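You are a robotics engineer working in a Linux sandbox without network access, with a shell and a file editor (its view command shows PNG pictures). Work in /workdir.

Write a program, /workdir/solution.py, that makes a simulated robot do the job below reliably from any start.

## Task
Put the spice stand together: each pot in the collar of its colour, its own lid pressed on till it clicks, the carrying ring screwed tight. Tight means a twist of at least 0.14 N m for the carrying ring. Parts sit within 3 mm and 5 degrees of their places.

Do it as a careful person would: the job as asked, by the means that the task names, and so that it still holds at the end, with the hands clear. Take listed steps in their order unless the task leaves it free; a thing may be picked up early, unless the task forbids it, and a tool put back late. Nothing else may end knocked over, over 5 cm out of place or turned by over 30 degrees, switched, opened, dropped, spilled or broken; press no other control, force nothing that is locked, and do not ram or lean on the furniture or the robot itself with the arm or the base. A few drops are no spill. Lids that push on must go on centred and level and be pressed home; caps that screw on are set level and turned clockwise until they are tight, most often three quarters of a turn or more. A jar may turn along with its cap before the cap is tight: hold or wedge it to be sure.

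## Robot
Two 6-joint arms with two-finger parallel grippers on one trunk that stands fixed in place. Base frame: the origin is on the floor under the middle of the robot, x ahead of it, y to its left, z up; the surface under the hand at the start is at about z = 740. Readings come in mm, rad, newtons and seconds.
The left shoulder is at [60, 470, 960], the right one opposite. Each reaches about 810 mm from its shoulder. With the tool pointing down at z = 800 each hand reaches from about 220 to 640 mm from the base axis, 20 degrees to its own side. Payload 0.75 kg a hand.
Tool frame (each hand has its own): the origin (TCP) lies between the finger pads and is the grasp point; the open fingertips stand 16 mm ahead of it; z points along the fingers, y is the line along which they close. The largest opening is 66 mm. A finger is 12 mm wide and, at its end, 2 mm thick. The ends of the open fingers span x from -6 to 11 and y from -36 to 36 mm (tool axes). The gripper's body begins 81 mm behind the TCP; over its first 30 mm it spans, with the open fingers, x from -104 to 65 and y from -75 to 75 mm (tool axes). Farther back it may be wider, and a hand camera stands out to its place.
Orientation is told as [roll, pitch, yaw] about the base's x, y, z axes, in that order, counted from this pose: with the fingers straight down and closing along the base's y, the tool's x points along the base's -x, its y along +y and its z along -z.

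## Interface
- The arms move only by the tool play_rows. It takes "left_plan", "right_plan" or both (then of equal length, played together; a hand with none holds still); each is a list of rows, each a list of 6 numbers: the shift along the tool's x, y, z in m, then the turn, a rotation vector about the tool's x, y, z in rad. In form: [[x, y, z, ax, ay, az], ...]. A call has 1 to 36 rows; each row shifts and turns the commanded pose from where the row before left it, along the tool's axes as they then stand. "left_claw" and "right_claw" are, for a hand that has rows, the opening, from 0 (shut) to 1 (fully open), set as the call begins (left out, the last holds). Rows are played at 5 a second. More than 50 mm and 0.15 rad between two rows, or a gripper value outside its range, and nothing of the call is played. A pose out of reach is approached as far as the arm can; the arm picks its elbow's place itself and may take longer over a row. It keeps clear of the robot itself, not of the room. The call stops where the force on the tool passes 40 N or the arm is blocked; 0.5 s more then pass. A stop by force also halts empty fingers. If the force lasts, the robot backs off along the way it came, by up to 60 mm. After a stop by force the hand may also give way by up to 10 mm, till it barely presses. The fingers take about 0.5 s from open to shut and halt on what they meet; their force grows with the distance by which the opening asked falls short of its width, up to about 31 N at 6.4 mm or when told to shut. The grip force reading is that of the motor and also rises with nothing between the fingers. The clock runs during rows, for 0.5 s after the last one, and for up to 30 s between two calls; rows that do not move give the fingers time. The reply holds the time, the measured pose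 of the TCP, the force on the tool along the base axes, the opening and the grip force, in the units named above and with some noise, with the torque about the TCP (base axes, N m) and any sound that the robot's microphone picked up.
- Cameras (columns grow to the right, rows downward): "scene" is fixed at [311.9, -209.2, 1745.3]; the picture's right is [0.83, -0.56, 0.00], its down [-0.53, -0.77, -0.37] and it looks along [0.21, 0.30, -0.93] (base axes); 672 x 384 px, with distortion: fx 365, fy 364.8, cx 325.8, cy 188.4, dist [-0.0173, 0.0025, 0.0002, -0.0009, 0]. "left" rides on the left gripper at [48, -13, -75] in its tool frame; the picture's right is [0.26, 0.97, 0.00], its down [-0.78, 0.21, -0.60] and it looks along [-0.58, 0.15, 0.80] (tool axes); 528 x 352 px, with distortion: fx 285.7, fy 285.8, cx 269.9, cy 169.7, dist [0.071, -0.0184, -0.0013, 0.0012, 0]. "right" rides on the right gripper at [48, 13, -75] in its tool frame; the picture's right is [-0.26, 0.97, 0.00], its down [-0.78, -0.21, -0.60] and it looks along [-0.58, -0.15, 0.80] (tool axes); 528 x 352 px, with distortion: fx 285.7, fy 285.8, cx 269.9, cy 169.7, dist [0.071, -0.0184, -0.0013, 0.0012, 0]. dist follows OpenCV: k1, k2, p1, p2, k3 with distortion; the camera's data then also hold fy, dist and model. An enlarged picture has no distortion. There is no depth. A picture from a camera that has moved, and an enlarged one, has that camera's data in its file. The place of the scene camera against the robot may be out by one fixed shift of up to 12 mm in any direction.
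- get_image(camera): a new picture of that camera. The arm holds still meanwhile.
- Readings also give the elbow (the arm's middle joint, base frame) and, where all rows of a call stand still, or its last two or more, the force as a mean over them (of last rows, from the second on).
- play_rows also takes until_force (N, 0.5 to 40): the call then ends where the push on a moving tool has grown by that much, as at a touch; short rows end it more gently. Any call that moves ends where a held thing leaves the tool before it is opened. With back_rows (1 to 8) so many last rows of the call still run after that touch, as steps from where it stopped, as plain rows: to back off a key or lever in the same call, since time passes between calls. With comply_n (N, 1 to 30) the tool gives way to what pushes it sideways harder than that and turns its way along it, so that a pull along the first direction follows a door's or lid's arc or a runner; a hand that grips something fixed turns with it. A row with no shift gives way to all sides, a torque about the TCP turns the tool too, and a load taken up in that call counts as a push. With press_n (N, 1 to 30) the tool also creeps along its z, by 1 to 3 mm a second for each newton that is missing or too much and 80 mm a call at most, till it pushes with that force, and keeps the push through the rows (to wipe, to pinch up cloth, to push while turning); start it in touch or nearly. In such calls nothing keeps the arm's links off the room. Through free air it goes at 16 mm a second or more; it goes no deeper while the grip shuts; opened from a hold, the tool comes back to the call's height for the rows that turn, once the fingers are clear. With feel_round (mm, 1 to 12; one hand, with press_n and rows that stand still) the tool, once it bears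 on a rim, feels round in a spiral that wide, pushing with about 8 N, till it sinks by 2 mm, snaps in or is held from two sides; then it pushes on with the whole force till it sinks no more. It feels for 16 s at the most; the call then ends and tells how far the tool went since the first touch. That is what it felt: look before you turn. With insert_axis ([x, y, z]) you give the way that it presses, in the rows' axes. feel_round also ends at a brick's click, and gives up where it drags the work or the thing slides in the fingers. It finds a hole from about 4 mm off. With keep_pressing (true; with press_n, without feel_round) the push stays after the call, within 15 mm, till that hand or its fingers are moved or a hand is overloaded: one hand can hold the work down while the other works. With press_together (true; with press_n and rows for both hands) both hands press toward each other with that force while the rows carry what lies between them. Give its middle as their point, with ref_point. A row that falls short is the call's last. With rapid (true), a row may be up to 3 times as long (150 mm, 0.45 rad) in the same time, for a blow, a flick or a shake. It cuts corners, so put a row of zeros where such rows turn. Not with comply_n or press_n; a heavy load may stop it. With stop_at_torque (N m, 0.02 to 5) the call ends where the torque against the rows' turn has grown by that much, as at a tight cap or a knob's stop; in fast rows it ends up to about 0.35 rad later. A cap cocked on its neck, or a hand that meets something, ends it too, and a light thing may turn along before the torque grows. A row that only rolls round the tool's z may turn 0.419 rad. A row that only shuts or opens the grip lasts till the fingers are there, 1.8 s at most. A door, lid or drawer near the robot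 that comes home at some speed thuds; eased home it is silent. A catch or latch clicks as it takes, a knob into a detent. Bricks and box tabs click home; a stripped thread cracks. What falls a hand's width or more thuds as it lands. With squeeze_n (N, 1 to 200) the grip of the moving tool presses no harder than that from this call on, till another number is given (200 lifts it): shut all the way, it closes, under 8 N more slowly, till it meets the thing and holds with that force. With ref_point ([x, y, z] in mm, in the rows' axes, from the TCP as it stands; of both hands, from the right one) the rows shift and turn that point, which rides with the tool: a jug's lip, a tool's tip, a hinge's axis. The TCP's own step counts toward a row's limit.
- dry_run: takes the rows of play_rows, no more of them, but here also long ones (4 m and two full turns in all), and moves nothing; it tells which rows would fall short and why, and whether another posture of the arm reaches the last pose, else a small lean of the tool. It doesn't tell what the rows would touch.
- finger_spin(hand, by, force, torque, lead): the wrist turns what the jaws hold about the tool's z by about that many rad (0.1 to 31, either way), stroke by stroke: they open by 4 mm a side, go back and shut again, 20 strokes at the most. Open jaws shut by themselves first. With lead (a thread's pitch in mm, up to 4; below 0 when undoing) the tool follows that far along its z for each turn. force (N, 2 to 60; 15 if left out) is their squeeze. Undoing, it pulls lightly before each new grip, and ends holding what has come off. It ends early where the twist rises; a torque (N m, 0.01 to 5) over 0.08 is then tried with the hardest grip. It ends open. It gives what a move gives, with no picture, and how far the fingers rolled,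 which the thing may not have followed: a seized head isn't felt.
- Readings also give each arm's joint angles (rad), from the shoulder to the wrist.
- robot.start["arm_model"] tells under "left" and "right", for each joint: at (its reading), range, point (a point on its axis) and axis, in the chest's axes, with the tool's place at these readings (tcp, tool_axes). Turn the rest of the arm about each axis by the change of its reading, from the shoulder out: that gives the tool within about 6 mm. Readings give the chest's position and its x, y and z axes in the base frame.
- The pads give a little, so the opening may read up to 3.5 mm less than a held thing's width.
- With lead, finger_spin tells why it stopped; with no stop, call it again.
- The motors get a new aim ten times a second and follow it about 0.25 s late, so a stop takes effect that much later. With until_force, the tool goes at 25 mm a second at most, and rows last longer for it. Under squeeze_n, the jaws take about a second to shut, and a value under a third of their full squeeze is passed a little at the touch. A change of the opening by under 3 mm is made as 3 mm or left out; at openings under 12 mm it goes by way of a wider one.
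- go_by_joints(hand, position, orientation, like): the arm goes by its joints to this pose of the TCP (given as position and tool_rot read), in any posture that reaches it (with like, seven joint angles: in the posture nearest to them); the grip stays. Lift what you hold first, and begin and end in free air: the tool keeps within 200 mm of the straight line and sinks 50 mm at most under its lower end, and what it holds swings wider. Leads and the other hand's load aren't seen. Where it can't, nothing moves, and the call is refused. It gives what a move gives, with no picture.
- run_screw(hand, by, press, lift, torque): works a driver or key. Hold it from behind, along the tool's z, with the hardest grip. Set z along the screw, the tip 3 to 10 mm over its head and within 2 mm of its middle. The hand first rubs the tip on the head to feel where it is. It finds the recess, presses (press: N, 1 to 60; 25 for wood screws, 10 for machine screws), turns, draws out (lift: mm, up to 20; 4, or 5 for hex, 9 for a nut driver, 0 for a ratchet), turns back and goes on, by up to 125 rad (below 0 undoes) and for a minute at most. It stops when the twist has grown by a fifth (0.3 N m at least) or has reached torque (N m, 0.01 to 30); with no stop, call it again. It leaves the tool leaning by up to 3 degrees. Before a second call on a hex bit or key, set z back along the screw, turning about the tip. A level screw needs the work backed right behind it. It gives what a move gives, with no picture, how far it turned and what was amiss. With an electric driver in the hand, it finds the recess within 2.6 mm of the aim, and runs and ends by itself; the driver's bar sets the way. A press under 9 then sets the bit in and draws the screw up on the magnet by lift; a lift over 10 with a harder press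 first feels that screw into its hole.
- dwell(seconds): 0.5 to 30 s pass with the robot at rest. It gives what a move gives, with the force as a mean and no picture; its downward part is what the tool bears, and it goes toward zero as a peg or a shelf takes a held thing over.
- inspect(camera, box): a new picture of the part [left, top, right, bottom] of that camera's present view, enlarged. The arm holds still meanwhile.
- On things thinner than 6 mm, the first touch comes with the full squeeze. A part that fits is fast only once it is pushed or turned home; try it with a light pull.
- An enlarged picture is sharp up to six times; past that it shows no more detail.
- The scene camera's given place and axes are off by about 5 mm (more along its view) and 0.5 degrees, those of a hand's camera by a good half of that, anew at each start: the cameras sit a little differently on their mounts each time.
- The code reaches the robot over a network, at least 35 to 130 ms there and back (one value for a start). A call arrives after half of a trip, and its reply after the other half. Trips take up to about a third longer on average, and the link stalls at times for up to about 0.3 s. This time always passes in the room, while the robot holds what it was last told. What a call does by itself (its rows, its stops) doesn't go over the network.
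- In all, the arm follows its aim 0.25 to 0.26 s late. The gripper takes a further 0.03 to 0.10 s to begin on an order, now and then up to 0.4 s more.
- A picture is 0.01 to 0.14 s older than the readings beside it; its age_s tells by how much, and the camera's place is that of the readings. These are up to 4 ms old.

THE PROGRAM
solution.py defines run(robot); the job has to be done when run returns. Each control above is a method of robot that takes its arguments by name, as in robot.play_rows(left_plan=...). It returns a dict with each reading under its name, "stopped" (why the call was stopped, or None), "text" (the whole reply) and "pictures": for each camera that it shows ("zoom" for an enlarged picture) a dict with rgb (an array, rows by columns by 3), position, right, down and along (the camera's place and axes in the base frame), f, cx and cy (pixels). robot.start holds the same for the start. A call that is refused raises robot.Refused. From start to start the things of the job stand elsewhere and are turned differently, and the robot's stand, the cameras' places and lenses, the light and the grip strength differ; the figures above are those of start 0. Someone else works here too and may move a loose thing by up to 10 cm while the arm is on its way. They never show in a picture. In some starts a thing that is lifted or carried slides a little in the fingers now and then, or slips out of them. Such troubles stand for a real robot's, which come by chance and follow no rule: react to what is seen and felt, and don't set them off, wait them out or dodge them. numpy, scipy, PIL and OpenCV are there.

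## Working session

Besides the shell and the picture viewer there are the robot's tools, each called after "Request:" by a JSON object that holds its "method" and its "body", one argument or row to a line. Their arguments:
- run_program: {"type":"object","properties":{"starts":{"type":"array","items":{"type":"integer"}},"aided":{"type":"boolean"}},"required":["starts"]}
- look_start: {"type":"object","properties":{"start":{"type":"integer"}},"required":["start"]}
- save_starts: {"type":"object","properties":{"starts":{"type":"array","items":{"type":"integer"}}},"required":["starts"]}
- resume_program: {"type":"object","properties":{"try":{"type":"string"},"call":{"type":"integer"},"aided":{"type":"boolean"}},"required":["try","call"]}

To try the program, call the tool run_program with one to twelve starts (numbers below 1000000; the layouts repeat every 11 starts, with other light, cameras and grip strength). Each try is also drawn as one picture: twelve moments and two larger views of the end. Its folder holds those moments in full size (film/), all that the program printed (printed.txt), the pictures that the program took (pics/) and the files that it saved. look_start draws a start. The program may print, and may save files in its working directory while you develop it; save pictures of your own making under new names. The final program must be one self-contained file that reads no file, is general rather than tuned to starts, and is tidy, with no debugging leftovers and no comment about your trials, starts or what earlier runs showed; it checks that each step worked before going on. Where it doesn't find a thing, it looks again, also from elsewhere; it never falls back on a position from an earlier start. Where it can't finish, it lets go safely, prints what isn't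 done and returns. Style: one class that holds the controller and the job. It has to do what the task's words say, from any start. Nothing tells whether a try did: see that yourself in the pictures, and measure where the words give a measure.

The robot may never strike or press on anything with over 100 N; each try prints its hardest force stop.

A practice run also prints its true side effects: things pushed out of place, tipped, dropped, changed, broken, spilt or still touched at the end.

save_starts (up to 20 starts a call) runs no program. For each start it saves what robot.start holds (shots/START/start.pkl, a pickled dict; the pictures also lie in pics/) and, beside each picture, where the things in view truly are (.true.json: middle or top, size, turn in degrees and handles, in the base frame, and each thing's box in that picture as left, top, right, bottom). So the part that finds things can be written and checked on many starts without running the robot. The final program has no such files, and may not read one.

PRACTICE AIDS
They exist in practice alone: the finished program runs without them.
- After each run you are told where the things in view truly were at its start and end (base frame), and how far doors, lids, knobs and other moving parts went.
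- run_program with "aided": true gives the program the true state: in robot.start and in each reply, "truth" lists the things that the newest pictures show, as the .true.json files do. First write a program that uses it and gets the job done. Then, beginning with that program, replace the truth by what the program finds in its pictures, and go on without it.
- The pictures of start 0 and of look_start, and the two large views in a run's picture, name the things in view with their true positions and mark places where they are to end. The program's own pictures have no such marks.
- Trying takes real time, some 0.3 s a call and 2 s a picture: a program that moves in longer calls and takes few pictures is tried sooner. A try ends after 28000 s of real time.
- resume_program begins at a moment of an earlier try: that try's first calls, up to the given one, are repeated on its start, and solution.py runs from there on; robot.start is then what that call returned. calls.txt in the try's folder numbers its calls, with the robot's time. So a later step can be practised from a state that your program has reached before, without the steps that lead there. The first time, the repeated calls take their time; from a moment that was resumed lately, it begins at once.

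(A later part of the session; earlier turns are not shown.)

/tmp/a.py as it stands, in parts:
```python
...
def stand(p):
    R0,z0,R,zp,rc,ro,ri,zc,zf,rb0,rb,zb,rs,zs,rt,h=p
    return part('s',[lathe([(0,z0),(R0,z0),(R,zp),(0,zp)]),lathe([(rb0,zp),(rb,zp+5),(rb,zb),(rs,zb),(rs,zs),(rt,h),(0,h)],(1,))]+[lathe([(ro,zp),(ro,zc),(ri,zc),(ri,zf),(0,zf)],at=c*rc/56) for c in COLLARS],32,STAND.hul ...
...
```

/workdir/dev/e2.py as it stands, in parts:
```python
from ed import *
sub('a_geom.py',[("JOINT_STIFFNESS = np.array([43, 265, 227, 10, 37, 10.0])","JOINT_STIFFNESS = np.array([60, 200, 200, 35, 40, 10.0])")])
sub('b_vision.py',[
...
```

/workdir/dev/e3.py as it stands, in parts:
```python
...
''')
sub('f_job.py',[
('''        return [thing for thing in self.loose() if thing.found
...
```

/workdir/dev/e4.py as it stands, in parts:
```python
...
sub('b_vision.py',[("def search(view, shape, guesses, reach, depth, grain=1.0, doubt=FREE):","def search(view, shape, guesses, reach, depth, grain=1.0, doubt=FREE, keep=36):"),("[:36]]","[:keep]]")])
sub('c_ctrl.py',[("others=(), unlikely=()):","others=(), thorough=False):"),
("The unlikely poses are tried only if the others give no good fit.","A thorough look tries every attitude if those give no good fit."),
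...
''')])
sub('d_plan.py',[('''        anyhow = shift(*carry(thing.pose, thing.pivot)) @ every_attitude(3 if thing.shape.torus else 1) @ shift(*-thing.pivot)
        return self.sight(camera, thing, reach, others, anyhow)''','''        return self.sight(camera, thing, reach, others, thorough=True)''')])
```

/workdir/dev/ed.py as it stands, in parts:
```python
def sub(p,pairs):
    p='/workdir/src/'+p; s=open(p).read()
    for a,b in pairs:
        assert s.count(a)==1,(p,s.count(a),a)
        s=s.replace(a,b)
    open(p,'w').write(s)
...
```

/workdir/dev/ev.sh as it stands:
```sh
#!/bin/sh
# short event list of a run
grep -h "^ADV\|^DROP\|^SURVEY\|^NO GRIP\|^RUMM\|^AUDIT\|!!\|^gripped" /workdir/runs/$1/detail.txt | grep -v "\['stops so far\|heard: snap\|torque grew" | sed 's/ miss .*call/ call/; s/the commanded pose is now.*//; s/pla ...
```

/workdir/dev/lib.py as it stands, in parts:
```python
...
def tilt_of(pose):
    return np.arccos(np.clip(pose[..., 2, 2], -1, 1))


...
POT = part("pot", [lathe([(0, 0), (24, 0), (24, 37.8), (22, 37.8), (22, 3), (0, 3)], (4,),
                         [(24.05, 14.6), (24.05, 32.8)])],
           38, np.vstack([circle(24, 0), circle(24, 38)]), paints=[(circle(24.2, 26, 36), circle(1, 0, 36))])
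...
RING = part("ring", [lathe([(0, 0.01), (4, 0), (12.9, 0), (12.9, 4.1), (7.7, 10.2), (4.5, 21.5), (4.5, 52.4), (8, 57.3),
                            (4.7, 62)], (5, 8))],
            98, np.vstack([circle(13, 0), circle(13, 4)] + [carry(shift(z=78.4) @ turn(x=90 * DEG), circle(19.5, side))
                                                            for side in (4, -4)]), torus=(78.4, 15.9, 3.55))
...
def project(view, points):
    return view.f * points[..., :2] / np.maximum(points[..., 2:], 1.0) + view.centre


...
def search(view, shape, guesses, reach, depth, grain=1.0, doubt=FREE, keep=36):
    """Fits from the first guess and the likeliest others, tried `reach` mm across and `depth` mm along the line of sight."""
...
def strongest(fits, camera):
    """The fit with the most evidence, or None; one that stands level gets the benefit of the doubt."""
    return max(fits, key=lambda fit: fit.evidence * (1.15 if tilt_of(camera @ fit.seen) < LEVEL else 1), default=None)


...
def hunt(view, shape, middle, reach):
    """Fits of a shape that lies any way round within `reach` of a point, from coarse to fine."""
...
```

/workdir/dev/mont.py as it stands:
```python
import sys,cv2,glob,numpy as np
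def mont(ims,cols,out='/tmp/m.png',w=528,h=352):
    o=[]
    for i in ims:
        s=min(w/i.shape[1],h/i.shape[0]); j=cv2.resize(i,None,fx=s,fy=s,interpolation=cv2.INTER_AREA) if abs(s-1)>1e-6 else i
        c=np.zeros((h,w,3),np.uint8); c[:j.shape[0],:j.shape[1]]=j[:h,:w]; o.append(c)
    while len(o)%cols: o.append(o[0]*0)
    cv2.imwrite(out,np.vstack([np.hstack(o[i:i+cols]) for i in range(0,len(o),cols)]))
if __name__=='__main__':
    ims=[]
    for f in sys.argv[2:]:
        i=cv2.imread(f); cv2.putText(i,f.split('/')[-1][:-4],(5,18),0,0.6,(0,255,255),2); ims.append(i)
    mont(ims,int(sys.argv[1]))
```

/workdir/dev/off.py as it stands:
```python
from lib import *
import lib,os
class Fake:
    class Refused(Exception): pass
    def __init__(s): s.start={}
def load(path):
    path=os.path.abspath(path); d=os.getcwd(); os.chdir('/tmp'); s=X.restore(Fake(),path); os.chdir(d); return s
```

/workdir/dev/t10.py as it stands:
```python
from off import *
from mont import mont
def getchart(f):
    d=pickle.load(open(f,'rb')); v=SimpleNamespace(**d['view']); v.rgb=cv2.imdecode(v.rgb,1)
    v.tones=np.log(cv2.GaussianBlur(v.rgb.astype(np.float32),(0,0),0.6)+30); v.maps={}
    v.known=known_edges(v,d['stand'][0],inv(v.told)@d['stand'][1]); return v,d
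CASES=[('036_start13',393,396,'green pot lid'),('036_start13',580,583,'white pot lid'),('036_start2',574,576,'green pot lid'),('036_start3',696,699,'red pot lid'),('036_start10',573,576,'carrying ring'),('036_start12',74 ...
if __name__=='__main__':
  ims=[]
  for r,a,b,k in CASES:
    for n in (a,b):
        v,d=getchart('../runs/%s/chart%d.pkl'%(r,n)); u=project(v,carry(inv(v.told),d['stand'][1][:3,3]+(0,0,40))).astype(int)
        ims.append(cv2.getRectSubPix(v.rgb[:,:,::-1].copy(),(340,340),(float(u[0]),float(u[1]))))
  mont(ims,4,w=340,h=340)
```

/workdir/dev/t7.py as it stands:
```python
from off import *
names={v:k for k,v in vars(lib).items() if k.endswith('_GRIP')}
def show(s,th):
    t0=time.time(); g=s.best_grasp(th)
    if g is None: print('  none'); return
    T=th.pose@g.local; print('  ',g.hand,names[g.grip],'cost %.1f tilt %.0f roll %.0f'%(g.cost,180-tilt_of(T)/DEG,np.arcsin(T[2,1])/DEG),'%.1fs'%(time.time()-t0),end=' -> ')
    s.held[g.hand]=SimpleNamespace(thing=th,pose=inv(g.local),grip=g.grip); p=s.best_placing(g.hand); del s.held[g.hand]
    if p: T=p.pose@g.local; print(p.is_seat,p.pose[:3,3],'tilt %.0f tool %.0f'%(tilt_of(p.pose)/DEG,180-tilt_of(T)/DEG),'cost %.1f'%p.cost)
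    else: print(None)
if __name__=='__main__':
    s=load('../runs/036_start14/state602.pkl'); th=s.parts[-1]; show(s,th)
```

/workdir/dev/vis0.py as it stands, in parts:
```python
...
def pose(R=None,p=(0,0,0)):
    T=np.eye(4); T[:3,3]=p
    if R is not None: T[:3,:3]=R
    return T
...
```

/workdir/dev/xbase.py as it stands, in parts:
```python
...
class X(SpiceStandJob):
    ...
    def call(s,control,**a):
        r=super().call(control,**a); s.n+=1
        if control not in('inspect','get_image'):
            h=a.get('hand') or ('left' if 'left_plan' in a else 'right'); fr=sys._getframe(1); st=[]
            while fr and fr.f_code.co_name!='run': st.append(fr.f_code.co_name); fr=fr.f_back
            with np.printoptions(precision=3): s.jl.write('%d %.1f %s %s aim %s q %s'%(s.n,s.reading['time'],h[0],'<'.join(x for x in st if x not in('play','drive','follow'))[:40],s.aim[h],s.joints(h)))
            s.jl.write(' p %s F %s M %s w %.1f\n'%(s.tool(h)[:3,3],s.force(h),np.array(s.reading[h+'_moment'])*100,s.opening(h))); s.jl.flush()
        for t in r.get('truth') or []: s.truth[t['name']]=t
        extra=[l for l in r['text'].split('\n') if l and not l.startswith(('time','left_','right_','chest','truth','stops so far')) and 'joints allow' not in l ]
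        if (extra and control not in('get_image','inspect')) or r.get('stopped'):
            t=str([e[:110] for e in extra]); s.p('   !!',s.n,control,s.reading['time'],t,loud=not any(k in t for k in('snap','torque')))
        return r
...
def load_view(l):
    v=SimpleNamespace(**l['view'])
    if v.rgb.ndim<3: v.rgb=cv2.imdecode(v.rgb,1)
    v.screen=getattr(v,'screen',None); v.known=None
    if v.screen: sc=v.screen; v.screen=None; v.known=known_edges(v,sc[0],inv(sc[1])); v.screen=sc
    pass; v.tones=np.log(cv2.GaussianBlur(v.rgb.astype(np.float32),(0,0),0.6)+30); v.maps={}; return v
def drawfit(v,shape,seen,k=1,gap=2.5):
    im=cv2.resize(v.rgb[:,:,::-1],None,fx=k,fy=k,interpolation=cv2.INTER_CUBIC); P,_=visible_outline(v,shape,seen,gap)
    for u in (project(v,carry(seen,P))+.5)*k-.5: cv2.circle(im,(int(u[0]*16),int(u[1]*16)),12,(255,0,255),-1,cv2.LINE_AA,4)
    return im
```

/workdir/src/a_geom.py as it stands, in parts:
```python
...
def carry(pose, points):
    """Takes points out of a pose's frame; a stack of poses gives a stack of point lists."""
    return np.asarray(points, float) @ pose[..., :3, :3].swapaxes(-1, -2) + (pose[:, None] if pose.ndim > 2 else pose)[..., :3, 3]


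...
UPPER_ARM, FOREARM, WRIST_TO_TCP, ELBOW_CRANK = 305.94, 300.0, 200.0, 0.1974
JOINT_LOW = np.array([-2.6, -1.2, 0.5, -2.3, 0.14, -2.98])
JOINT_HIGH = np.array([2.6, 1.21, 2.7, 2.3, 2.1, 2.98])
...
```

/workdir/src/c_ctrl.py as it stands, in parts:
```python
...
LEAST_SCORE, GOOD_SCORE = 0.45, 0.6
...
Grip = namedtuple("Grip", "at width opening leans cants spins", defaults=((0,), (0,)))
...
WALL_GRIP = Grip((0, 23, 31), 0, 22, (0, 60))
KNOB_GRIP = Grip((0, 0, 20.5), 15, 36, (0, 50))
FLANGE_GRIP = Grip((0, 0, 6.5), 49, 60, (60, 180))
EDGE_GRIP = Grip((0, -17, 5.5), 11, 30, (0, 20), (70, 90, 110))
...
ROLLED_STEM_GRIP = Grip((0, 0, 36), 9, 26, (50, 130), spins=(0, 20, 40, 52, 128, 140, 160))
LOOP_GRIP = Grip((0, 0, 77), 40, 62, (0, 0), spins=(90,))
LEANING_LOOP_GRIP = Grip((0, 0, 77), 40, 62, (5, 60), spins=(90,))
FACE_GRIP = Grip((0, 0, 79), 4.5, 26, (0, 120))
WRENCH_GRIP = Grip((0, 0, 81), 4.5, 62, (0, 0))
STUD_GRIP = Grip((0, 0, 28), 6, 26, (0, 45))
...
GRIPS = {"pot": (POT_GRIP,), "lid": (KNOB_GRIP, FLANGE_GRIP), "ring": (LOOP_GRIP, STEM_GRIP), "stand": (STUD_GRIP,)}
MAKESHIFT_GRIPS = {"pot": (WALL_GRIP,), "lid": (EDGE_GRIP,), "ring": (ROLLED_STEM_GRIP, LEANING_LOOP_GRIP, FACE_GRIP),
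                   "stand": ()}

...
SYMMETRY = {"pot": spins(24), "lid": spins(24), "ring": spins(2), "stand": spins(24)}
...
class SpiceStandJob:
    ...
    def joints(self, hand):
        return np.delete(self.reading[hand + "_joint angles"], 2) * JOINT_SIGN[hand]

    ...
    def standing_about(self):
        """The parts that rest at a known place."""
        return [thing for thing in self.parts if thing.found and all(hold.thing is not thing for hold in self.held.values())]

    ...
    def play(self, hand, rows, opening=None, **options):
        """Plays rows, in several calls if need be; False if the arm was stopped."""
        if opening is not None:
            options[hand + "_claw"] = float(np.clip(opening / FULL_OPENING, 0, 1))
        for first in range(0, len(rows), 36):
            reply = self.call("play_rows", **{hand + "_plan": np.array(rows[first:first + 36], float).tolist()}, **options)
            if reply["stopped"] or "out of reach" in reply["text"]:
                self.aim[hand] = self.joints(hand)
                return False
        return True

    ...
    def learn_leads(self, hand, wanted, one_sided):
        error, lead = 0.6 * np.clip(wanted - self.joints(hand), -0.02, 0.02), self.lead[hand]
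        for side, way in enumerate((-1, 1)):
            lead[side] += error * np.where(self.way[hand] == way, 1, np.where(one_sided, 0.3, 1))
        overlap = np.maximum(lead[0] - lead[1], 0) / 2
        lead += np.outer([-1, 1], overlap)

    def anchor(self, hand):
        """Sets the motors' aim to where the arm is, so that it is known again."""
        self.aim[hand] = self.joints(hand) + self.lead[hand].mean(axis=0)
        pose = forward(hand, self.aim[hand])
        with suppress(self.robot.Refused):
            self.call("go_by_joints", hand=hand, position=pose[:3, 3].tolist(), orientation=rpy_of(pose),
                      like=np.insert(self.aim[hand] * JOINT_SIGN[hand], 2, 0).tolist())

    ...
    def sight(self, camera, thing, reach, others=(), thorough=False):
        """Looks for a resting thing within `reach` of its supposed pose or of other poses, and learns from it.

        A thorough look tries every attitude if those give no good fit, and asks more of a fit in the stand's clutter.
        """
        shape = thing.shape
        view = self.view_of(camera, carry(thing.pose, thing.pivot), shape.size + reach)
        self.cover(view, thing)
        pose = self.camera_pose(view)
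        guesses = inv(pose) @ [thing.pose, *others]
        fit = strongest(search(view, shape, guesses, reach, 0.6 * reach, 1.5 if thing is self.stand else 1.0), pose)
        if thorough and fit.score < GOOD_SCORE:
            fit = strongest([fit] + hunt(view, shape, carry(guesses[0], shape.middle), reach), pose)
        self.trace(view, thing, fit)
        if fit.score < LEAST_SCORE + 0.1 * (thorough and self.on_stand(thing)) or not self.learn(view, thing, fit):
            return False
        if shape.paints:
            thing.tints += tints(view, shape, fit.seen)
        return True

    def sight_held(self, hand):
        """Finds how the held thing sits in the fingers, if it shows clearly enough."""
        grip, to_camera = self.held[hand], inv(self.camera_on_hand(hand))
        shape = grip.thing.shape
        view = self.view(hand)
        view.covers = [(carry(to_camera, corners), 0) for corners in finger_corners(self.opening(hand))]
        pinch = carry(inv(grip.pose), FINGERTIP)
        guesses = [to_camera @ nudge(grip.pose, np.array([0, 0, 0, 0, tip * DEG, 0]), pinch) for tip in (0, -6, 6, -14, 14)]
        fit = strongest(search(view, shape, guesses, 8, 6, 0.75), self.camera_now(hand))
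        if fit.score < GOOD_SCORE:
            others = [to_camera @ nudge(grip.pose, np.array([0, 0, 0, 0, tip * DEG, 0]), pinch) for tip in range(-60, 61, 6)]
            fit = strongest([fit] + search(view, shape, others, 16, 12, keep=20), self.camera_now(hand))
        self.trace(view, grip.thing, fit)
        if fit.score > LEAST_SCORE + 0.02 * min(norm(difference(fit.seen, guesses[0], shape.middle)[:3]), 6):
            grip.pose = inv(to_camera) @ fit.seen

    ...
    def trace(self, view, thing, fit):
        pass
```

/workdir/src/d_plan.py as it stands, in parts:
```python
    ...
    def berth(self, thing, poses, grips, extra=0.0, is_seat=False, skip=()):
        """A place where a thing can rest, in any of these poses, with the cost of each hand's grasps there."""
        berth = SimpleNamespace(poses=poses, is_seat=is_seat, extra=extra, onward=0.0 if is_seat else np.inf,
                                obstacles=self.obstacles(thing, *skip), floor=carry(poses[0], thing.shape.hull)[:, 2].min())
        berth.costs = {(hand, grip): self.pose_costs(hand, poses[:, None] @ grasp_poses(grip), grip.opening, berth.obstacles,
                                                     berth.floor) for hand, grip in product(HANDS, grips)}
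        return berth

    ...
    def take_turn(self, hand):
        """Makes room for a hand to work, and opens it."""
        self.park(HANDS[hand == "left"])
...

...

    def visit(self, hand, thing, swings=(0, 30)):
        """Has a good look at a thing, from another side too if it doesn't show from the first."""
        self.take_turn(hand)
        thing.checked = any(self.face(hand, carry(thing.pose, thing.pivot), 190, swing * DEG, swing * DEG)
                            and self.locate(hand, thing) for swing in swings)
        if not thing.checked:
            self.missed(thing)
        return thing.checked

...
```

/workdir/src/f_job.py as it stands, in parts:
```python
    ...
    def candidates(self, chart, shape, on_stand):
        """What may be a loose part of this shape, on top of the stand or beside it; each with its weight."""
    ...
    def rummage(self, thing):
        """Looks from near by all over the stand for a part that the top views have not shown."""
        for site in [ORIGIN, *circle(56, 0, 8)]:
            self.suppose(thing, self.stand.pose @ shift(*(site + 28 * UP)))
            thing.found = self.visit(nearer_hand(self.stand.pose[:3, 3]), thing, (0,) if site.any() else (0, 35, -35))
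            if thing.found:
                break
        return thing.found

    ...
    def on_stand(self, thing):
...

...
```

```bash
cd /workdir; sed -i "s/'truth','stops so far')/'truth','stops so far','hardest press')/" dev/xbase.py; dev/ev.sh 037_start14 | grep -v "hardest press" | tail -32; grep -m1 "hardest press" runs/037_start14/detail.txt; n=$(grep -m1 "hardest press" runs/037_start14/detail.txt | awk '{print $2}'); grep -B3 -A1 "^$n " runs/037_start14/joints.txt | cut -c1-250
```

```text
gripped ring right ROLLED_STEM at 84 cost 53.5 tilt 26 w 8.2 call 893
ADV ring ok  #875 1370
gripped ring left STEM at 95 cost 25.9 tilt 48 w 7.8 call 922
ADV ring ok  #906 1424
gripped ring left LOOP at 0 cost 2.3 tilt 0 w 38.2 call 946
DROP ring #954 rel [-9.1 40.8 24. ] tilt 90
ADV ring FAILED  #934 1456
SURVEY #981 new: ['ring'] lost: []
RUMMAGE ring True [-7.8 40.8 22.9] 91 998
NO GRIP ring 998
ADV ring FAILED  #998 1669
AUDIT True 1008
SURVEY #1022 new: [] lost: []
NO GRIP ring 1022
ADV ring FAILED  #1022 1688
SURVEY #1035 new: [] lost: []
NO GRIP ring 1035
ADV ring FAILED  #1035 1694
SURVEY #1048 new: [] lost: []
NO GRIP ring 1048
ADV ring FAILED  #1048 1699
SURVEY #1061 new: [] lost: []
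NO GRIP ring 1061
ADV ring FAILED  #1061 1705
SURVEY #1074 new: [] lost: []
NO GRIP ring 1074
ADV ring FAILED  #1074 1711
SURVEY #1087 new: [] lost: []
NO GRIP ring 1087
ADV ring FAILED  #1087 1716
SURVEY #1100 new: [] lost: []
AUDIT True 1110
   !! 496 play_rows 744.7 ['the left upper arm leant on something, up to 51 N', 'hardest press of base, trunk or arm so far: 49 N', 'stopped in row 4 (left hand): the arm was blocked (upper arm on something outside); the commanded pose is now ']
491 733.8 l travel<face<<genexpr><visit<check_parts< aim [-0.481  0.538  1.462 -0.085  0.996 -0.036] q [-0.478  0.548  1.468 -0.084  1.007 -0.035] p [500.2 224.1 855.4] F [-7.9  4.4  1.1] M [14. 22.  0.] w 65.9
493 739.5 l travel<face<<genexpr><visit<grip<grip<ta aim [-0.947 -0.401  2.392 -0.091  0.954 -0.01 ] q [-0.941 -0.372  2.389 -0.094  0.955 -0.003] p [200.4 256.5 933.8] F [ 5.1 -5.3  1.7] M [12. 20. -1.] w 65.9
495 743.3 l wait<grip<grip<take<advance<advance<asse aim [-0.947 -0.401  2.392 -0.091  0.954 -0.01 ] q [-0.944 -0.377  2.391 -0.093  0.955 -0.007] p [199.6 256.6 934.1] F [ 5.3 -4.5  0.3] M [ 6. 10.  0.] w 60.1
496 744.7 l travel<grip<grip<take<advance<advance<as aim [-0.455  0.446  2.116 -0.973  1.008  2.108] q [-0.96  -0.641  2.517 -0.058  1.101 -0.017] p [166.4 310.  947.6] F [ 1.2 -1.3 -4.2] M [-7. -4. -2.] w 60.1
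497 745.7 l wait<take_turn<visit<audit<audit<assembl aim [-0.96  -0.641  2.517 -0.058  1.101 -0.017] q [-0.942 -0.641  2.512 -0.089  1.107 -0.009] p [164.7 308.3 949. ] F [ 1.5 -1.  -2.2] M [17. 10. -4.] w 65.9
```

```bash
cd /workdir; dev/ev.sh 037_start1 | sed -n '8,60p'
```

```text
ADV blue pot FAILED  #125 336
SURVEY #160 new: ['pot'] lost: []
gripped red pot right POT at 0 cost 19.1 tilt 40 w 47.4 call 170
ADV red pot ok  #162 392
gripped red pot left POT at 0 cost 1.9 tilt 0 w 47.4 call 192
DROP red pot #200 rel [-306.5  -15.6   14. ] tilt 90
ADV red pot FAILED  #182 421
SURVEY #228 new: ['pot'] lost: []
gripped green pot left POT at 0 cost 2.7 tilt 15 w 47.4 call 241
ADV green pot ok seated #233 576
gripped blue pot right POT at 0 cost 4.9 tilt 30 w 47.1 call 275
ADV blue pot ok seated #262 632
RUMMAGE red pot True [ 43.9 -34.8  27.8] 0 299
gripped red pot left POT at 0 cost 3.8 tilt 15 w 47.4 call 308
ADV red pot ok seated #299 687
gripped blue lid left KNOB at 0 cost 0.8 tilt 5 w 13.8 call 338
DROP blue lid #346 rel [-189.5    4.5    5. ] tilt 0
ADV blue lid FAILED  #330 713
SURVEY #363 new: ['lid'] lost: []
gripped green lid left KNOB at 0 cost 3.9 tilt 29 w 14.1 call 375
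DROP green lid #383 rel [ 15.7 -86.7  22. ] tilt 0
ADV green lid FAILED  #366 770
SURVEY #400 new: ['lid'] lost: []
gripped green lid left KNOB at 0 cost 4.6 tilt 25 w 14.1 call 415
ADV green lid FAILED  #403 845
AUDIT False 457
SURVEY #482 new: ['pot'] lost: []
NO GRIP green pot 486
ADV green pot FAILED  #484 965
SURVEY #509 new: [] lost: ['green pot']
RUMMAGE green pot True [ 37.7 -31.   18.6] 48 516
NO GRIP green pot 520
ADV green pot FAILED  #516 1076
AUDIT True 528
SURVEY #553 new: ['pot'] lost: []
RUMMAGE green pot True [ 37.2 -30.1  19.3] 48 564
NO GRIP green pot 577
ADV green pot FAILED  #564 1250
SURVEY #602 new: ['pot'] lost: []
RUMMAGE green pot True [34.9 43.9 27. ] 0 617
gripped green pot left POT at 0 cost 4.2 tilt 15 w 47.4 call 627
DROP green pot #638 rel [  8.7 -30.4  41. ] tilt 36
ADV green pot FAILED  #617 1414
SURVEY #666 new: ['lid'] lost: ['green pot']
RUMMAGE green pot True [ 12.2 -24.   41.6] 32 673
gripped green pot left POT at 35 cost 5.1 tilt 21 w 46.8 call 681
ADV green pot FAILED  #673 1683
SURVEY #757 new: ['lid', 'ring'] lost: []
gripped green pot left POT at 0 cost 2.7 tilt 15 w 47.4 call 772
   !! 817  1843.2 ['stopped in row 4 (left hand): the held thing left the tool; 
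ADV green pot FAILED  #763 1843
SURVEY #834 new: ['pot'] lost: []
NO GRIP green pot 847
```

```bash
cd /workdir/dev; python3 - <<'E'
from off import *
from mont import mont
import glob,re
ims=[]
for r in ('037_start14','037_start5','037_start10','037_start12','037_start7'):
    L=pickle.load(open('../runs/%s/log.pkl'%r,'rb'))
    l=[l for l in L if 'ring' in l['name'] and 'held' not in l['who'] and l['view']['camera']!='scene' and norm((l['was'][:3,3]-l['truth']['round spice stand']['centre'])[:2])<140 and tilt_of(l['was'])>1][-1]
    ims.append(drawfit(load_view(l),RING,l['seen'])); print(r,l['score'])
ims.append(cv2.imread(sorted(glob.glob('../runs/037_start1/film/*'))[4]))
mont(ims,3)
m=9
for f in glob.glob('../runs/03[3-7]*/joints.txt'):
    q=[float(x.split()[1]) for x in re.findall(r' q \[(.*?)\]',open(f).read())]; print(f[8:19],min(q),end='; ')
E
grep -l "leant\|hardest press" ../runs/03*/detail.txt
```

```text
037_start14 0.5028631967468122
037_start5 0.7032064849047072
037_start10 0.7521279590407101
037_start12 0.5474510787114379
037_start7 0.6809034764891223
036_start12 -0.298; 037_start2/ -0.271; 035_start8/ -0.26; 033_start4/ -0.278; 035_start5/ -0.298; 035_start6/ -0.272; 035_start2/ -0.265; 037_start14 -0.649; 035_start15 -0.269; 036_start3/ -0.374; 035_start21 -0.264; 037_start19 -0.271; 035_start7/ -0.271; 036_start10 -0.267; 037_start10 -0.265; 036_start13 -0.288; 036_start14 -0.269; 035_start1/ -0.267; 035_start3/ -0.255; 037_start12 -0.274; 033_start2/ -0.269; 036_start20 -0.478; 037_start5/ -0.286; 036_start0/ -0.272; 034_start4/ -0.241; 033_start0/ -0.272; 037_start7/ -0.281; 037_start1/ -0.281; 035_start9/ -0.283; 036_start2/ -0.276; ../runs/037_start14/detail.txt
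```

View /tmp/m.png

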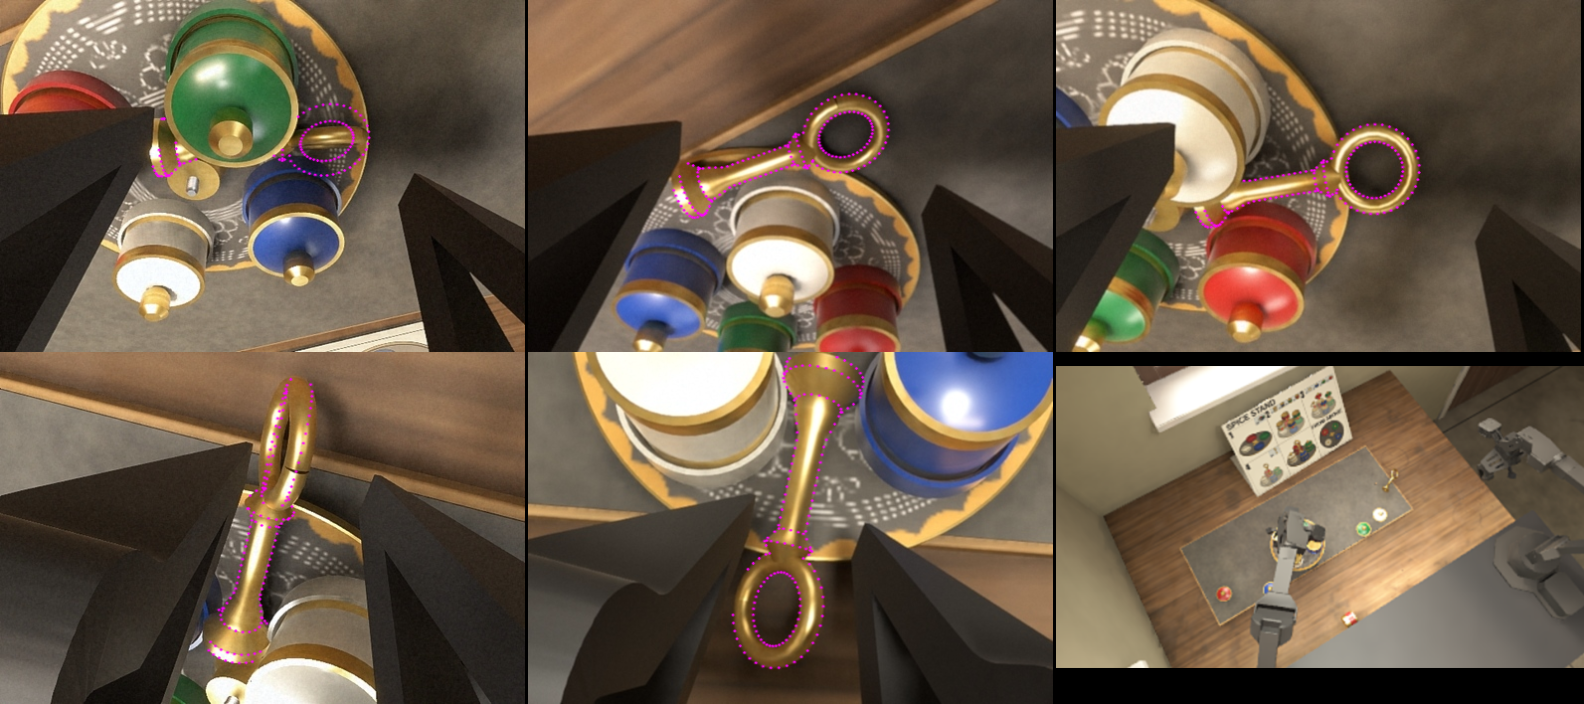

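```bash
cd /workdir/runs; awk '/^DROP red pot #200/,/^gripped green pot/' 037_start1/detail.txt | cut -c1-170 | head -30; awk '/^ADV blue pot ok seated #262/,/^gripped red pot/' 037_start1/detail.txt | cut -c1-170; echo; awk '/^DROP ring #954/,/^NO GRIP ring 998/' 037_start14/detail.txt | grep -v hardest | cut -c1-170; grep -B3 -A8 "!! 669" 037_start2/detail.txt | cut -c1-150;  grep -B2 -A1 "^669 " 037_start2/joints.txt | cut -c1-200
```

```text
DROP red pot #200 rel [-306.5  -15.6   14. ] tilt 90
ADV red pot FAILED  #182 421
checkpoint 204
   t47 #206 s <locate stand 0.85 e1368 [ 0.2 -0.1 -0.6] tilt 0.3
   cand pot False 6s [(228, [596.0, -82.0, 768.0], 1), (187, [603.0, 242.0, 774.0], 1), (140, [471.0, 401.0, 780.0], 11), (134, [416.0, 266.0, 768.0], 26), (126, [425.0, 
   cand pot True 5s [(111, [416.0, 265.0, 750.0], 12), (56, [441.0, 83.0, 833.0], 11), (55, [513.0, 169.0, 830.0], 19), (46, [526.0, 91.0, 813.0], 18), (43, [535.0, 158.0
   cand pot False 8s []
   cand pot True 7s [(49, [501.0, 175.0, 796.0], 5)]
   cand pot False 8s [(119, [602.0, -92.0, 759.0], 1)]
   cand pot True 6s []
   cand pot False 8s [(85, [605.0, 239.0, 767.0], 3)]
   cand pot True 6s []
   cand pot False 9s [(167, [598.0, -81.0, 766.0], 2), (90, [587.0, -87.0, 778.0], 4)]
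   cand pot True 6s []
   cand pot False 8s []
   cand pot True 0s []
SURVEY #228 new: ['pot'] lost: []
    [('p', [441.0, 83.0, 833.0], 11)]
   t48 #231 l <locate red pot 0.36 e33 [ 14.3  -9.9 -59.8] tilt 52.1
   t49 #233 l <locate red pot 0.39 e31 [  4.6  -3.  -24.1] tilt 66.7
collars ['white', 'red', 'green', 'blue'] [[1.0, 1.0, -2.0], [18.0, -6.0, -12.0], [-9.0, 15.0, -6.0], [-10.0, -3.0, 13.0]]
    blue pot True [595.7 -82.8 767.9] tilt 0 [[-7. -5. 11.]] [3.4]
    red pot False [441.2  83.  833.4] tilt 11 [[0. 0. 0.]] [0.]
    green pot True [604.7 241.1 769. ] tilt 0 [[ -5.  20. -14.]] [2.5]
    blue lid True [413.4 266.5 764.4] tilt 0 [[-29.  -8.  36.]] [21.6]
    green lid True [ 431.  -106.8  763.9] tilt 0 [[-22.  33.  -9.]] [21.8]
    red lid True [477.8 401.  764.9] tilt 0 [[ 62. -24. -39.]] [22.]
    white lid True [ 446.  -184.4  763.9] tilt 0 [[-0.  1. -1.]] [21.2]
    ring True [ 537.1 -293.7  758.3] tilt 96 [] []
   t50 #235 l <locate green pot 0.75 e206 [-0.   0.3 -0.2] tilt 0.7
ADV blue pot ok seated #262 632
checkpoint 296
   t68 #299 l <locate red pot 0.78 e20 [ 44.4 -35.1 -20.1] tilt 0.1
RUMMAGE red pot True [ 43.9 -34.8  27.8] 0 299
   t69 #301 l <locate red pot 0.90 e38 [ 0.5 -0.4 -0.2] tilt 0.2
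   t70 #304 l <grip red pot 0.90 e94 [-0.7  0.4  0.1] tilt 0.5
gripped red pot left POT at 0 cost 3.8 tilt 15 w 47.4 miss [ 1.1 -1.5  0.1] [-0.   0.3  0.4] F [-2.9  3.6  2.9] call 308

DROP ring #954 rel [-9.1 40.8 24. ] tilt 90
ADV ring FAILED  #934 1456
checkpoint 957
   t204 #959 s <locate stand 0.74 e1445 [-0.2  0.3  1.1] tilt 0.3
   cand ring False 10s []
   cand ring True 7s [(62, [489.0, 149.0, 776.0], 89)]
   cand ring False 18s []
   cand ring True 14s []
   cand ring False 15s []
   cand ring True 12s []
   cand ring False 19s []
   cand ring True 12s []
   cand ring False 15s []
   cand ring True 0s []
SURVEY #981 new: ['ring'] lost: []
    [('r', [489.0, 149.0, 776.0], 89)]
   t205 #984 l <locate ring 0.47 e35 [ 0.7 -0.4 -1.3] tilt 88.5
   t206 #986 l <locate ring 0.50 e37 [ 1.  -0.1 -1.4] tilt 89.8
collars ['green', 'blue', 'white', 'red'] [[-20.0, 29.0, -9.0], [-22.0, -7.0, 29.0], [3.0, 1.0, -5.0], [40.0, -16.0, -23.0]]
    ring False [489.5 149.  776.5] tilt 89 [] []
   t207 #988 l <locate ring 0.50 e25 [ 23.5  15.3 -34.4] tilt 36.4
   t208 #990 l <locate ring 0.42 e26 [-21.3   2.8 -18.8] tilt 3.1
   t209 #992 l <locate ring 0.41 e20 [-20.  -27.9 -17.6] tilt 1.6
   t210 #994 l <locate ring 0.54 e33 [  3.   13.7 -47.4] tilt 32.5
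   t211 #996 l <locate ring 0.51 e23 [ 25.  -49.7 -55.3] tilt 142.2
   t212 #998 l <locate ring 0.78 e107 [ -9.6 -15.1 -54.1] tilt 90.7
RUMMAGE ring True [-7.8 40.8 22.9] 91 998
NO GRIP ring 998
   stroke [0.1 1.6 0.8] F [ 2.8 -2.   0.5] Mz 0.07 w 6.4  660
   t152 #664 l <regrip stand 0.77 e678 [-1.4  1.1 -0.1] tilt 0.2
   stroke [-1.4  2.3 -1.8] F [ 7.7 -7.3 10.2] Mz 0.08 w 4.0  668
   !! 669 play_rows 1037.9 ["left hand out of reach, approached as far as the arm can: row 1 (row 1: the arm can't take that pose from this"]
   t153 #672 l <regrip stand 0.71 e669 [-0.2  0.   0.1] tilt 0.0
   !! 685 play_rows 1064.4 ['stopped in row 4 (left hand): the torque grew by the amount asked; the commanded pose is now the measured one']
   stroke [-0.1  0.4  0.7] F [-1.6  2.2 -0.1] Mz -0.06 w 6.0  685
   tighten [0. 0. 0.] F [-2.1  0.7 10. ] Mz 0.05 w 6.0  687
   tighten [0. 0. 0.] F [-4.3  3.   7.8] Mz 0.31 w 6.4  688
   tighten [0. 0. 0.] F [-3.3  1.7  8.4] Mz 0.28 w 6.4  689
   tighten [0. 0. 0.] F [ 9.9 -7.5 14.6] Mz 0.41 w 6.4  690
   t154 #695 l <confirm stand 0.79 e920 [-0.5  0.2  0.6] tilt 0.1
667 1030.3 l press<stroke<screw<advance<advance<assem aim [-0.633  0.847  0.927 -0.023  1.4   -0.296] q [-0.635  0.84   0.904 -0.021  1.401 -0.297] p [509.6 135.1 863.7] F [ 7.9 -5.6 14.9] M [16. 29. 
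668 1035.9 l stroke<screw<advance<advance<assemble<fi aim [-0.633  0.847  0.927 -0.023  1.4    2.85 ] q [-0.635  0.841  0.911 -0.021  1.395  2.843] p [509.3 135.1 861.2] F [ 7.7 -7.3 10.2] M [17.  7. 
669 1037.9 l wait<regrip<screw<advance<advance<assemb aim [-0.633  0.847  0.927 -0.023  1.4    2.85 ] q [-0.635  0.841  0.913 -0.019  1.395  2.847] p [509.  135.2 860.8] F [-4.3  3.4 -1.5] M [-15. -11
670 1039.9 l press<regrip<screw<advance<advance<assem aim [-0.635  0.813  0.898 -0.02   1.395  2.847] q [-0.635  0.829  1.002 -0.021  1.309  2.847] p [504.5 138.4 841.6] F [ 1.4 -1.1 -3.7] M [-9. -8. 
```

```bash
cd /workdir/runs; grep -n "^ *6\(68\|69\|70\)\b" 037_start2/calls.txt | cut -c1-400; grep -A16 "^668 " 037_start2/joints.txt | cut -c1-200;  grep -h "out of reach" 03*/detail.txt | cut -c1-200
```

```text
668:668 1035.9 s play_rows
669:669 1037.9 s play_rows
670:670 1039.9 s play_rows
668 1035.9 l stroke<screw<advance<advance<assemble<fi aim [-0.633  0.847  0.927 -0.023  1.4    2.85 ] q [-0.635  0.841  0.911 -0.021  1.395  2.843] p [509.3 135.1 861.2] F [ 7.7 -7.3 10.2] M [17.  7. 
669 1037.9 l wait<regrip<screw<advance<advance<assemb aim [-0.633  0.847  0.927 -0.023  1.4    2.85 ] q [-0.635  0.841  0.913 -0.019  1.395  2.847] p [509.  135.2 860.8] F [-4.3  3.4 -1.5] M [-15. -11
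670 1039.9 l press<regrip<screw<advance<advance<assem aim [-0.635  0.813  0.898 -0.02   1.395  2.847] q [-0.635  0.829  1.002 -0.021  1.309  2.847] p [504.5 138.4 841.6] F [ 1.4 -1.1 -3.7] M [-9. -8. 
671 1045.7 l regrip<screw<advance<advance<assemble<fi aim [-0.635  0.813  0.898 -0.02   1.395 -0.291] q [-0.635  0.819  1.009 -0.021  1.307 -0.283] p [504.8 138.8 845.3] F [ 1.7 -2.1 -2.3] M [ 4. -1. 
673 1048.5 l glide<settle<regrip<screw<advance<advanc aim [-0.634  0.814  0.9   -0.025  1.409 -0.293] q [-0.632  0.817  1.025 -0.028  1.306 -0.281] p [501.3 141.4 841. ] F [-2.1  0.8 -5. ] M [-14. -17
674 1050.1 l glide<settle<regrip<screw<advance<advanc aim [-0.635  0.822  0.888 -0.02   1.421 -0.298] q [-0.632  0.817  1.005 -0.026  1.326 -0.286] p [502.8 140.8 847.3] F [-5.4  4.4 -3.2] M [-16. -13
675 1051.7 l glide<settle<regrip<screw<advance<advanc aim [-0.637  0.83   0.876 -0.018  1.433 -0.301] q [-0.632  0.815  1.004 -0.024  1.333 -0.295] p [502.4 141.5 847.9] F [-5.6  3.9 -3.4] M [-16. -15
676 1053.2 l glide<settle<regrip<screw<advance<advanc aim [-0.638  0.839  0.864 -0.017  1.445 -0.292] q [-0.634  0.815  0.986 -0.023  1.351 -0.293] p [503.4 140.5 853.4] F [-2.7  2.2 -0.6] M [-2.  8. 
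677 1054.3 l glide<settle<regrip<screw<advance<advanc aim [-0.639  0.848  0.852 -0.018  1.457 -0.29 ] q [-0.634  0.815  0.976 -0.021  1.361 -0.288] p [503.6 139.9 856.1] F [-11.    7.9  -2. ] M [-16. 
678 1055.2 l glide<settle<regrip<screw<advance<advanc aim [-0.639  0.857  0.84  -0.021  1.469 -0.299] q [-0.637  0.817  0.972 -0.021  1.367 -0.29 ] p [503.2 138.8 857.2] F [-10.    7.5  -0.2] M [-15. 
679 1056.2 l glide<settle<regrip<screw<advance<advanc aim [-0.638  0.864  0.828 -0.022  1.481 -0.299] q [-0.637  0.826  0.955 -0.021  1.379 -0.298] p [503.4 138.2 856.3] F [-10.8   8.2  -0.7] M [-16. 
680 1057.2 l glide<settle<regrip<screw<advance<advanc aim [-0.636  0.867  0.816 -0.024  1.493 -0.287] q [-0.637  0.829  0.944 -0.024  1.395 -0.288] p [502.7 137.9 858.6] F [-9.7  6.7 -0.2] M [-10.  -5
681 1058.2 l glide<settle<regrip<screw<advance<advanc aim [-0.635  0.867  0.804 -0.023  1.496 -0.295] q [-0.637  0.829  0.937 -0.024  1.395 -0.291] p [504.  136.9 860.3] F [-11.6   6.9  -1.3] M [-15. 
682 1059.2 l glide<settle<regrip<screw<advance<advanc aim [-0.633  0.868  0.792 -0.022  1.499 -0.294] q [-0.637  0.831  0.916 -0.024  1.405 -0.291] p [506.9 135.5 865.3] F [-12.    7.7  -1.3] M [-13. 
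683 1061.0 l wait<regrip<screw<advance<advance<assemb aim [-0.633  0.868  0.792 -0.022  1.499 -0.294] q [-0.635  0.833  0.913 -0.023  1.407 -0.291] p [507.3 135.4 865.5] F [-12.3   7.5  -0.5] M [ -9. 
684 1063.0 l press<stroke<screw<advance<advance<assem aim [-0.633  0.896  0.807 -0.021  1.498 -0.294] q [-0.635  0.833  0.913 -0.024  1.407 -0.29 ] p [507.4 135.4 864.8] F [ 0.4 -1.7 15.9] M [26. 29. 
685 1064.4 l stroke<screw<advance<advance<assemble<fi aim [-0.633  0.896  0.807 -0.021  1.498  2.85 ] q [-0.634  0.834  0.913 -0.023  1.407 -0.007] p [507.8 136.6 864.7] F [-1.6  2.2 -0.1] M [-8. -5. 
   !! 465 play_rows 680.8 ["right hand out of reach, approached as far as the arm can: row 19 (row 19: the arm would meet the robot's body"]
   !! 669 play_rows 1037.9 ["left hand out of reach, approached as far as the arm can: row 1 (row 1: the arm can't take that pose from this"]
```

```bash
cd /workdir/dev; python3 - <<'E'
from ed import *
sub('a_geom.py',[('[-2.6, -1.2, 0.5','[-2.6, -0.42, 0.5')])
sub('c_ctrl.py',[('''LEANING_LOOP_GRIP = Grip((0, 0, 77), 40, 62, (5, 60), spins=(90,))
FACE_GRIP = Grip((0, 0, 79), 4.5, 26, (0, 120))
''','''LEANING_LOOP_GRIP = Grip((0, 0, 78), 40, 52, (5, 130), (-35, 0, 35), (90,))
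FACE_GRIP = Grip((0, 0, 79), 4.5, 20, (0, 120))
TOP_GRIP = Grip((0, 0, 94.3), 6, 20, (0, 45), (90,))
FOOT_GRIP = Grip((0, 0, 3), 26, 38, (60, 180), spins=range(0, 180, 20))
'''),
('''MAKESHIFT_GRIPS = {"pot": (WALL_GRIP,), "lid": (EDGE_GRIP,), "ring": (ROLLED_STEM_GRIP, LEANING_LOOP_GRIP, FACE_GRIP),
                   "stand": ()}''','''MAKESHIFT_GRIPS = {"pot": (WALL_GRIP, END_GRIP), "lid": (EDGE_GRIP,), "stand": (),
                   "ring": (ROLLED_STEM_GRIP, LEANING_LOOP_GRIP, FACE_GRIP, TOP_GRIP, FOOT_GRIP)}'''),
('KNOB_GRIP = Grip','END_GRIP = Grip((0, -12, 19), 38, 54, (0, 10), (90,))\nKNOB_GRIP = Grip'),
('''            if reply["stopped"] or "out of reach" in reply["text"]:
                self.aim[hand] = self.joints(hand)
                return False
''','''            if reply["stopped"]:
                self.aim[hand] = self.joints(hand)
                return False
            if "out of reach" in reply["text"]:
                self.anchor(hand)
                return False
'''),
('''        error, lead = 0.6 * np.clip''','''        if np.abs(wanted - self.joints(hand)).max() > 0.07:
            return self.anchor(hand)
        error, lead = 0.6 * np.clip'''),
('''        fit = strongest(search(view, shape, guesses, reach, 0.6 * reach, 1.5 if thing is self.stand else 1.0), pose)
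        if thorough and fit.score < GOOD_SCORE:
            fit = strongest([fit] + hunt(view, shape, carry(guesses[0], shape.middle), reach), pose)
        self.trace(view, thing, fit)
        if fit.score <''','''        fits = search(view, shape, guesses, reach, 0.6 * reach, 1.5 if thing is self.stand else 1.0)
        if thorough and strongest(fits, pose).score < GOOD_SCORE:
            fits += hunt(view, shape, carry(guesses[0], shape.middle), reach)
        fit = strongest([fit for fit in fits if not self.taken(thing, carry(pose @ fit.seen, shape.middle))], pose)
        self.trace(view, thing, fit)
        if fit is None or fit.score <'''),
('''    def sight_held(self''','''    def taken(self, thing, middle):
        """Whether another part is known to be where this one's middle seems to be."""
        return thing is not self.stand and any(
            norm(middle - carry(other.pose, other.pivot)) < (30 if other.shape is thing.shape else 12)
            for other in self.standing_about() if other is not thing and other.checked)

    def sight_held(self'''),
])
sub('d_plan.py',[('''    def visit(self, hand, thing, swings=(0, 30)):
        """Has a good look at a thing, from another side too if it doesn't show from the first."""
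        self.take_turn(hand)
''','''    def visit(self, hand, thing, looks=2):
        """Has a good look at a thing, from other sides too if it doesn't show from the first."""
        self.take_turn(hand)
        swings = np.roll((0, 30, -30, 55, -55), -max(thing.failures - 1, 0))[:looks + (looks > 1 and self.on_stand(thing))]
''')])
sub('f_job.py',[('thing, (0,) if site.any() else (0, 35, -35))','thing, 1 if site.any() else 2)')])
E
cd ..; src/build.sh x11; cd dev; ls ../runs/037_start{14,5,10}/state* | grep -o "start.*" | tr '\n' ' '; cat > t13.py <<'E'
from t7 import *
from t10 import getchart
for p in('037_start14/state1010','037_start5/state','037_start10/state'):
    import glob
    f=max(glob.glob('../runs/'+p+'*.pkl'),key=lambda f:int(f.split('state')[1][:-4])); s=load(f); th=s.parts[-1]; print(f,carry(inv(s.stand.pose)@th.pose,th.pivot),th.pose[2,:3].round(2)); show(s,th)
    b=s.berth(th,th.pose@SYMMETRY['ring'],GRIPS['ring']+MAKESHIFT_GRIPS['ring']); print([(k[0][0],names[k[1]],round(float(c.min()),1)) for k,c in b.costs.items() if np.isfinite(c.min())])
s=load('../runs/037_start1/state204.pkl'); f=sorted(glob.glob('../runs/037_start1/chart2*.pkl'))[0]; v,d=getchart(f); print(f,d['truth']['red spice pot'])
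print([(round(c.weight),c.middle.round()) for c in s.candidates(v,POT,False)]); u=project(v,carry(inv(v.told),d['truth']['red spice pot']['centre']))
cv2.imwrite('/tmp/m.png',cv2.resize(cv2.getRectSubPix(v.rgb[:,:,::-1].copy(),(300,300),(float(u[0]),float(u[1]))),None,fx=2,fy=2))
E
python3 t13.py
```

```text
start10/state142.pkl start10/state167.pkl start10/state187.pkl start10/state216.pkl start10/state242.pkl start10/state25.pkl start10/state264.pkl start10/state328.pkl start10/state349.pkl start10/state377.pkl start10/state436.pkl start10/state474.pkl start10/state495.pkl start10/state547.pkl start10/state568.pkl start10/state598.pkl start10/state625.pkl start10/state639.pkl start10/state652.pkl start10/state665.pkl start10/state678.pkl start10/state691.pkl start10/state704.pkl start10/state73.pkl start10/state97.pkl start14/state1009.pkl start14/state1023.pkl start14/state1036.pkl start14/state1049.pkl start14/state1062.pkl start14/state1075.pkl start14/state108.pkl start14/state1088.pkl start14/state135.pkl start14/state150.pkl start14/state196.pkl start14/state227.pkl start14/state25.pkl start14/state256.pkl start14/state287.pkl start14/state310.pkl start14/state334.pkl start14/state365.pkl start14/state404.pkl start14/state455.pkl start14/state476.pkl start14/state508.pkl start14/state559.pkl start14/state608.pkl start14/state614.pkl start14/state650.pkl start14/state669.pkl start14/state720.pkl start14/state745.pkl start14/state76.pkl start14/state772.pkl start14/state789.pkl start14/state823.pkl start14/state875.pkl start14/state906.pkl start14/state92.pkl start14/state934.pkl start14/state957.pkl start5/state110.pkl start5/state127.pkl start5/state162.pkl start5/state183.pkl start5/state221.pkl start5/state25.pkl start5/state266.pkl start5/state303.pkl start5/state328.pkl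 start5/state363.pkl start5/state398.pkl start5/state431.pkl start5/state460.pkl start5/state485.pkl start5/state528.pkl start5/state564.pkl start5/state587.pkl start5/state609.pkl start5/state647.pkl start5/state661.pkl start5/state674.pkl start5/state687.pkl start5/state700.pkl start5/state713.pkl start5/state726.pkl start5/state79.pkl start5/state95.pkl Traceback (most recent call last):
  File "/workdir/dev/t13.py", line 5, in <module>
    f=max(glob.glob('../runs/'+p+'*.pkl'),key=lambda f:int(f.split('state')[1][:-4])); s=load(f); th=s.parts[-1]; print(f,carry(inv(s.stand.pose)@th.pose,th.pivot),th.pose[2,:3].round(2)); show(s,th)
ValueError: max() iterable argument is empty
```

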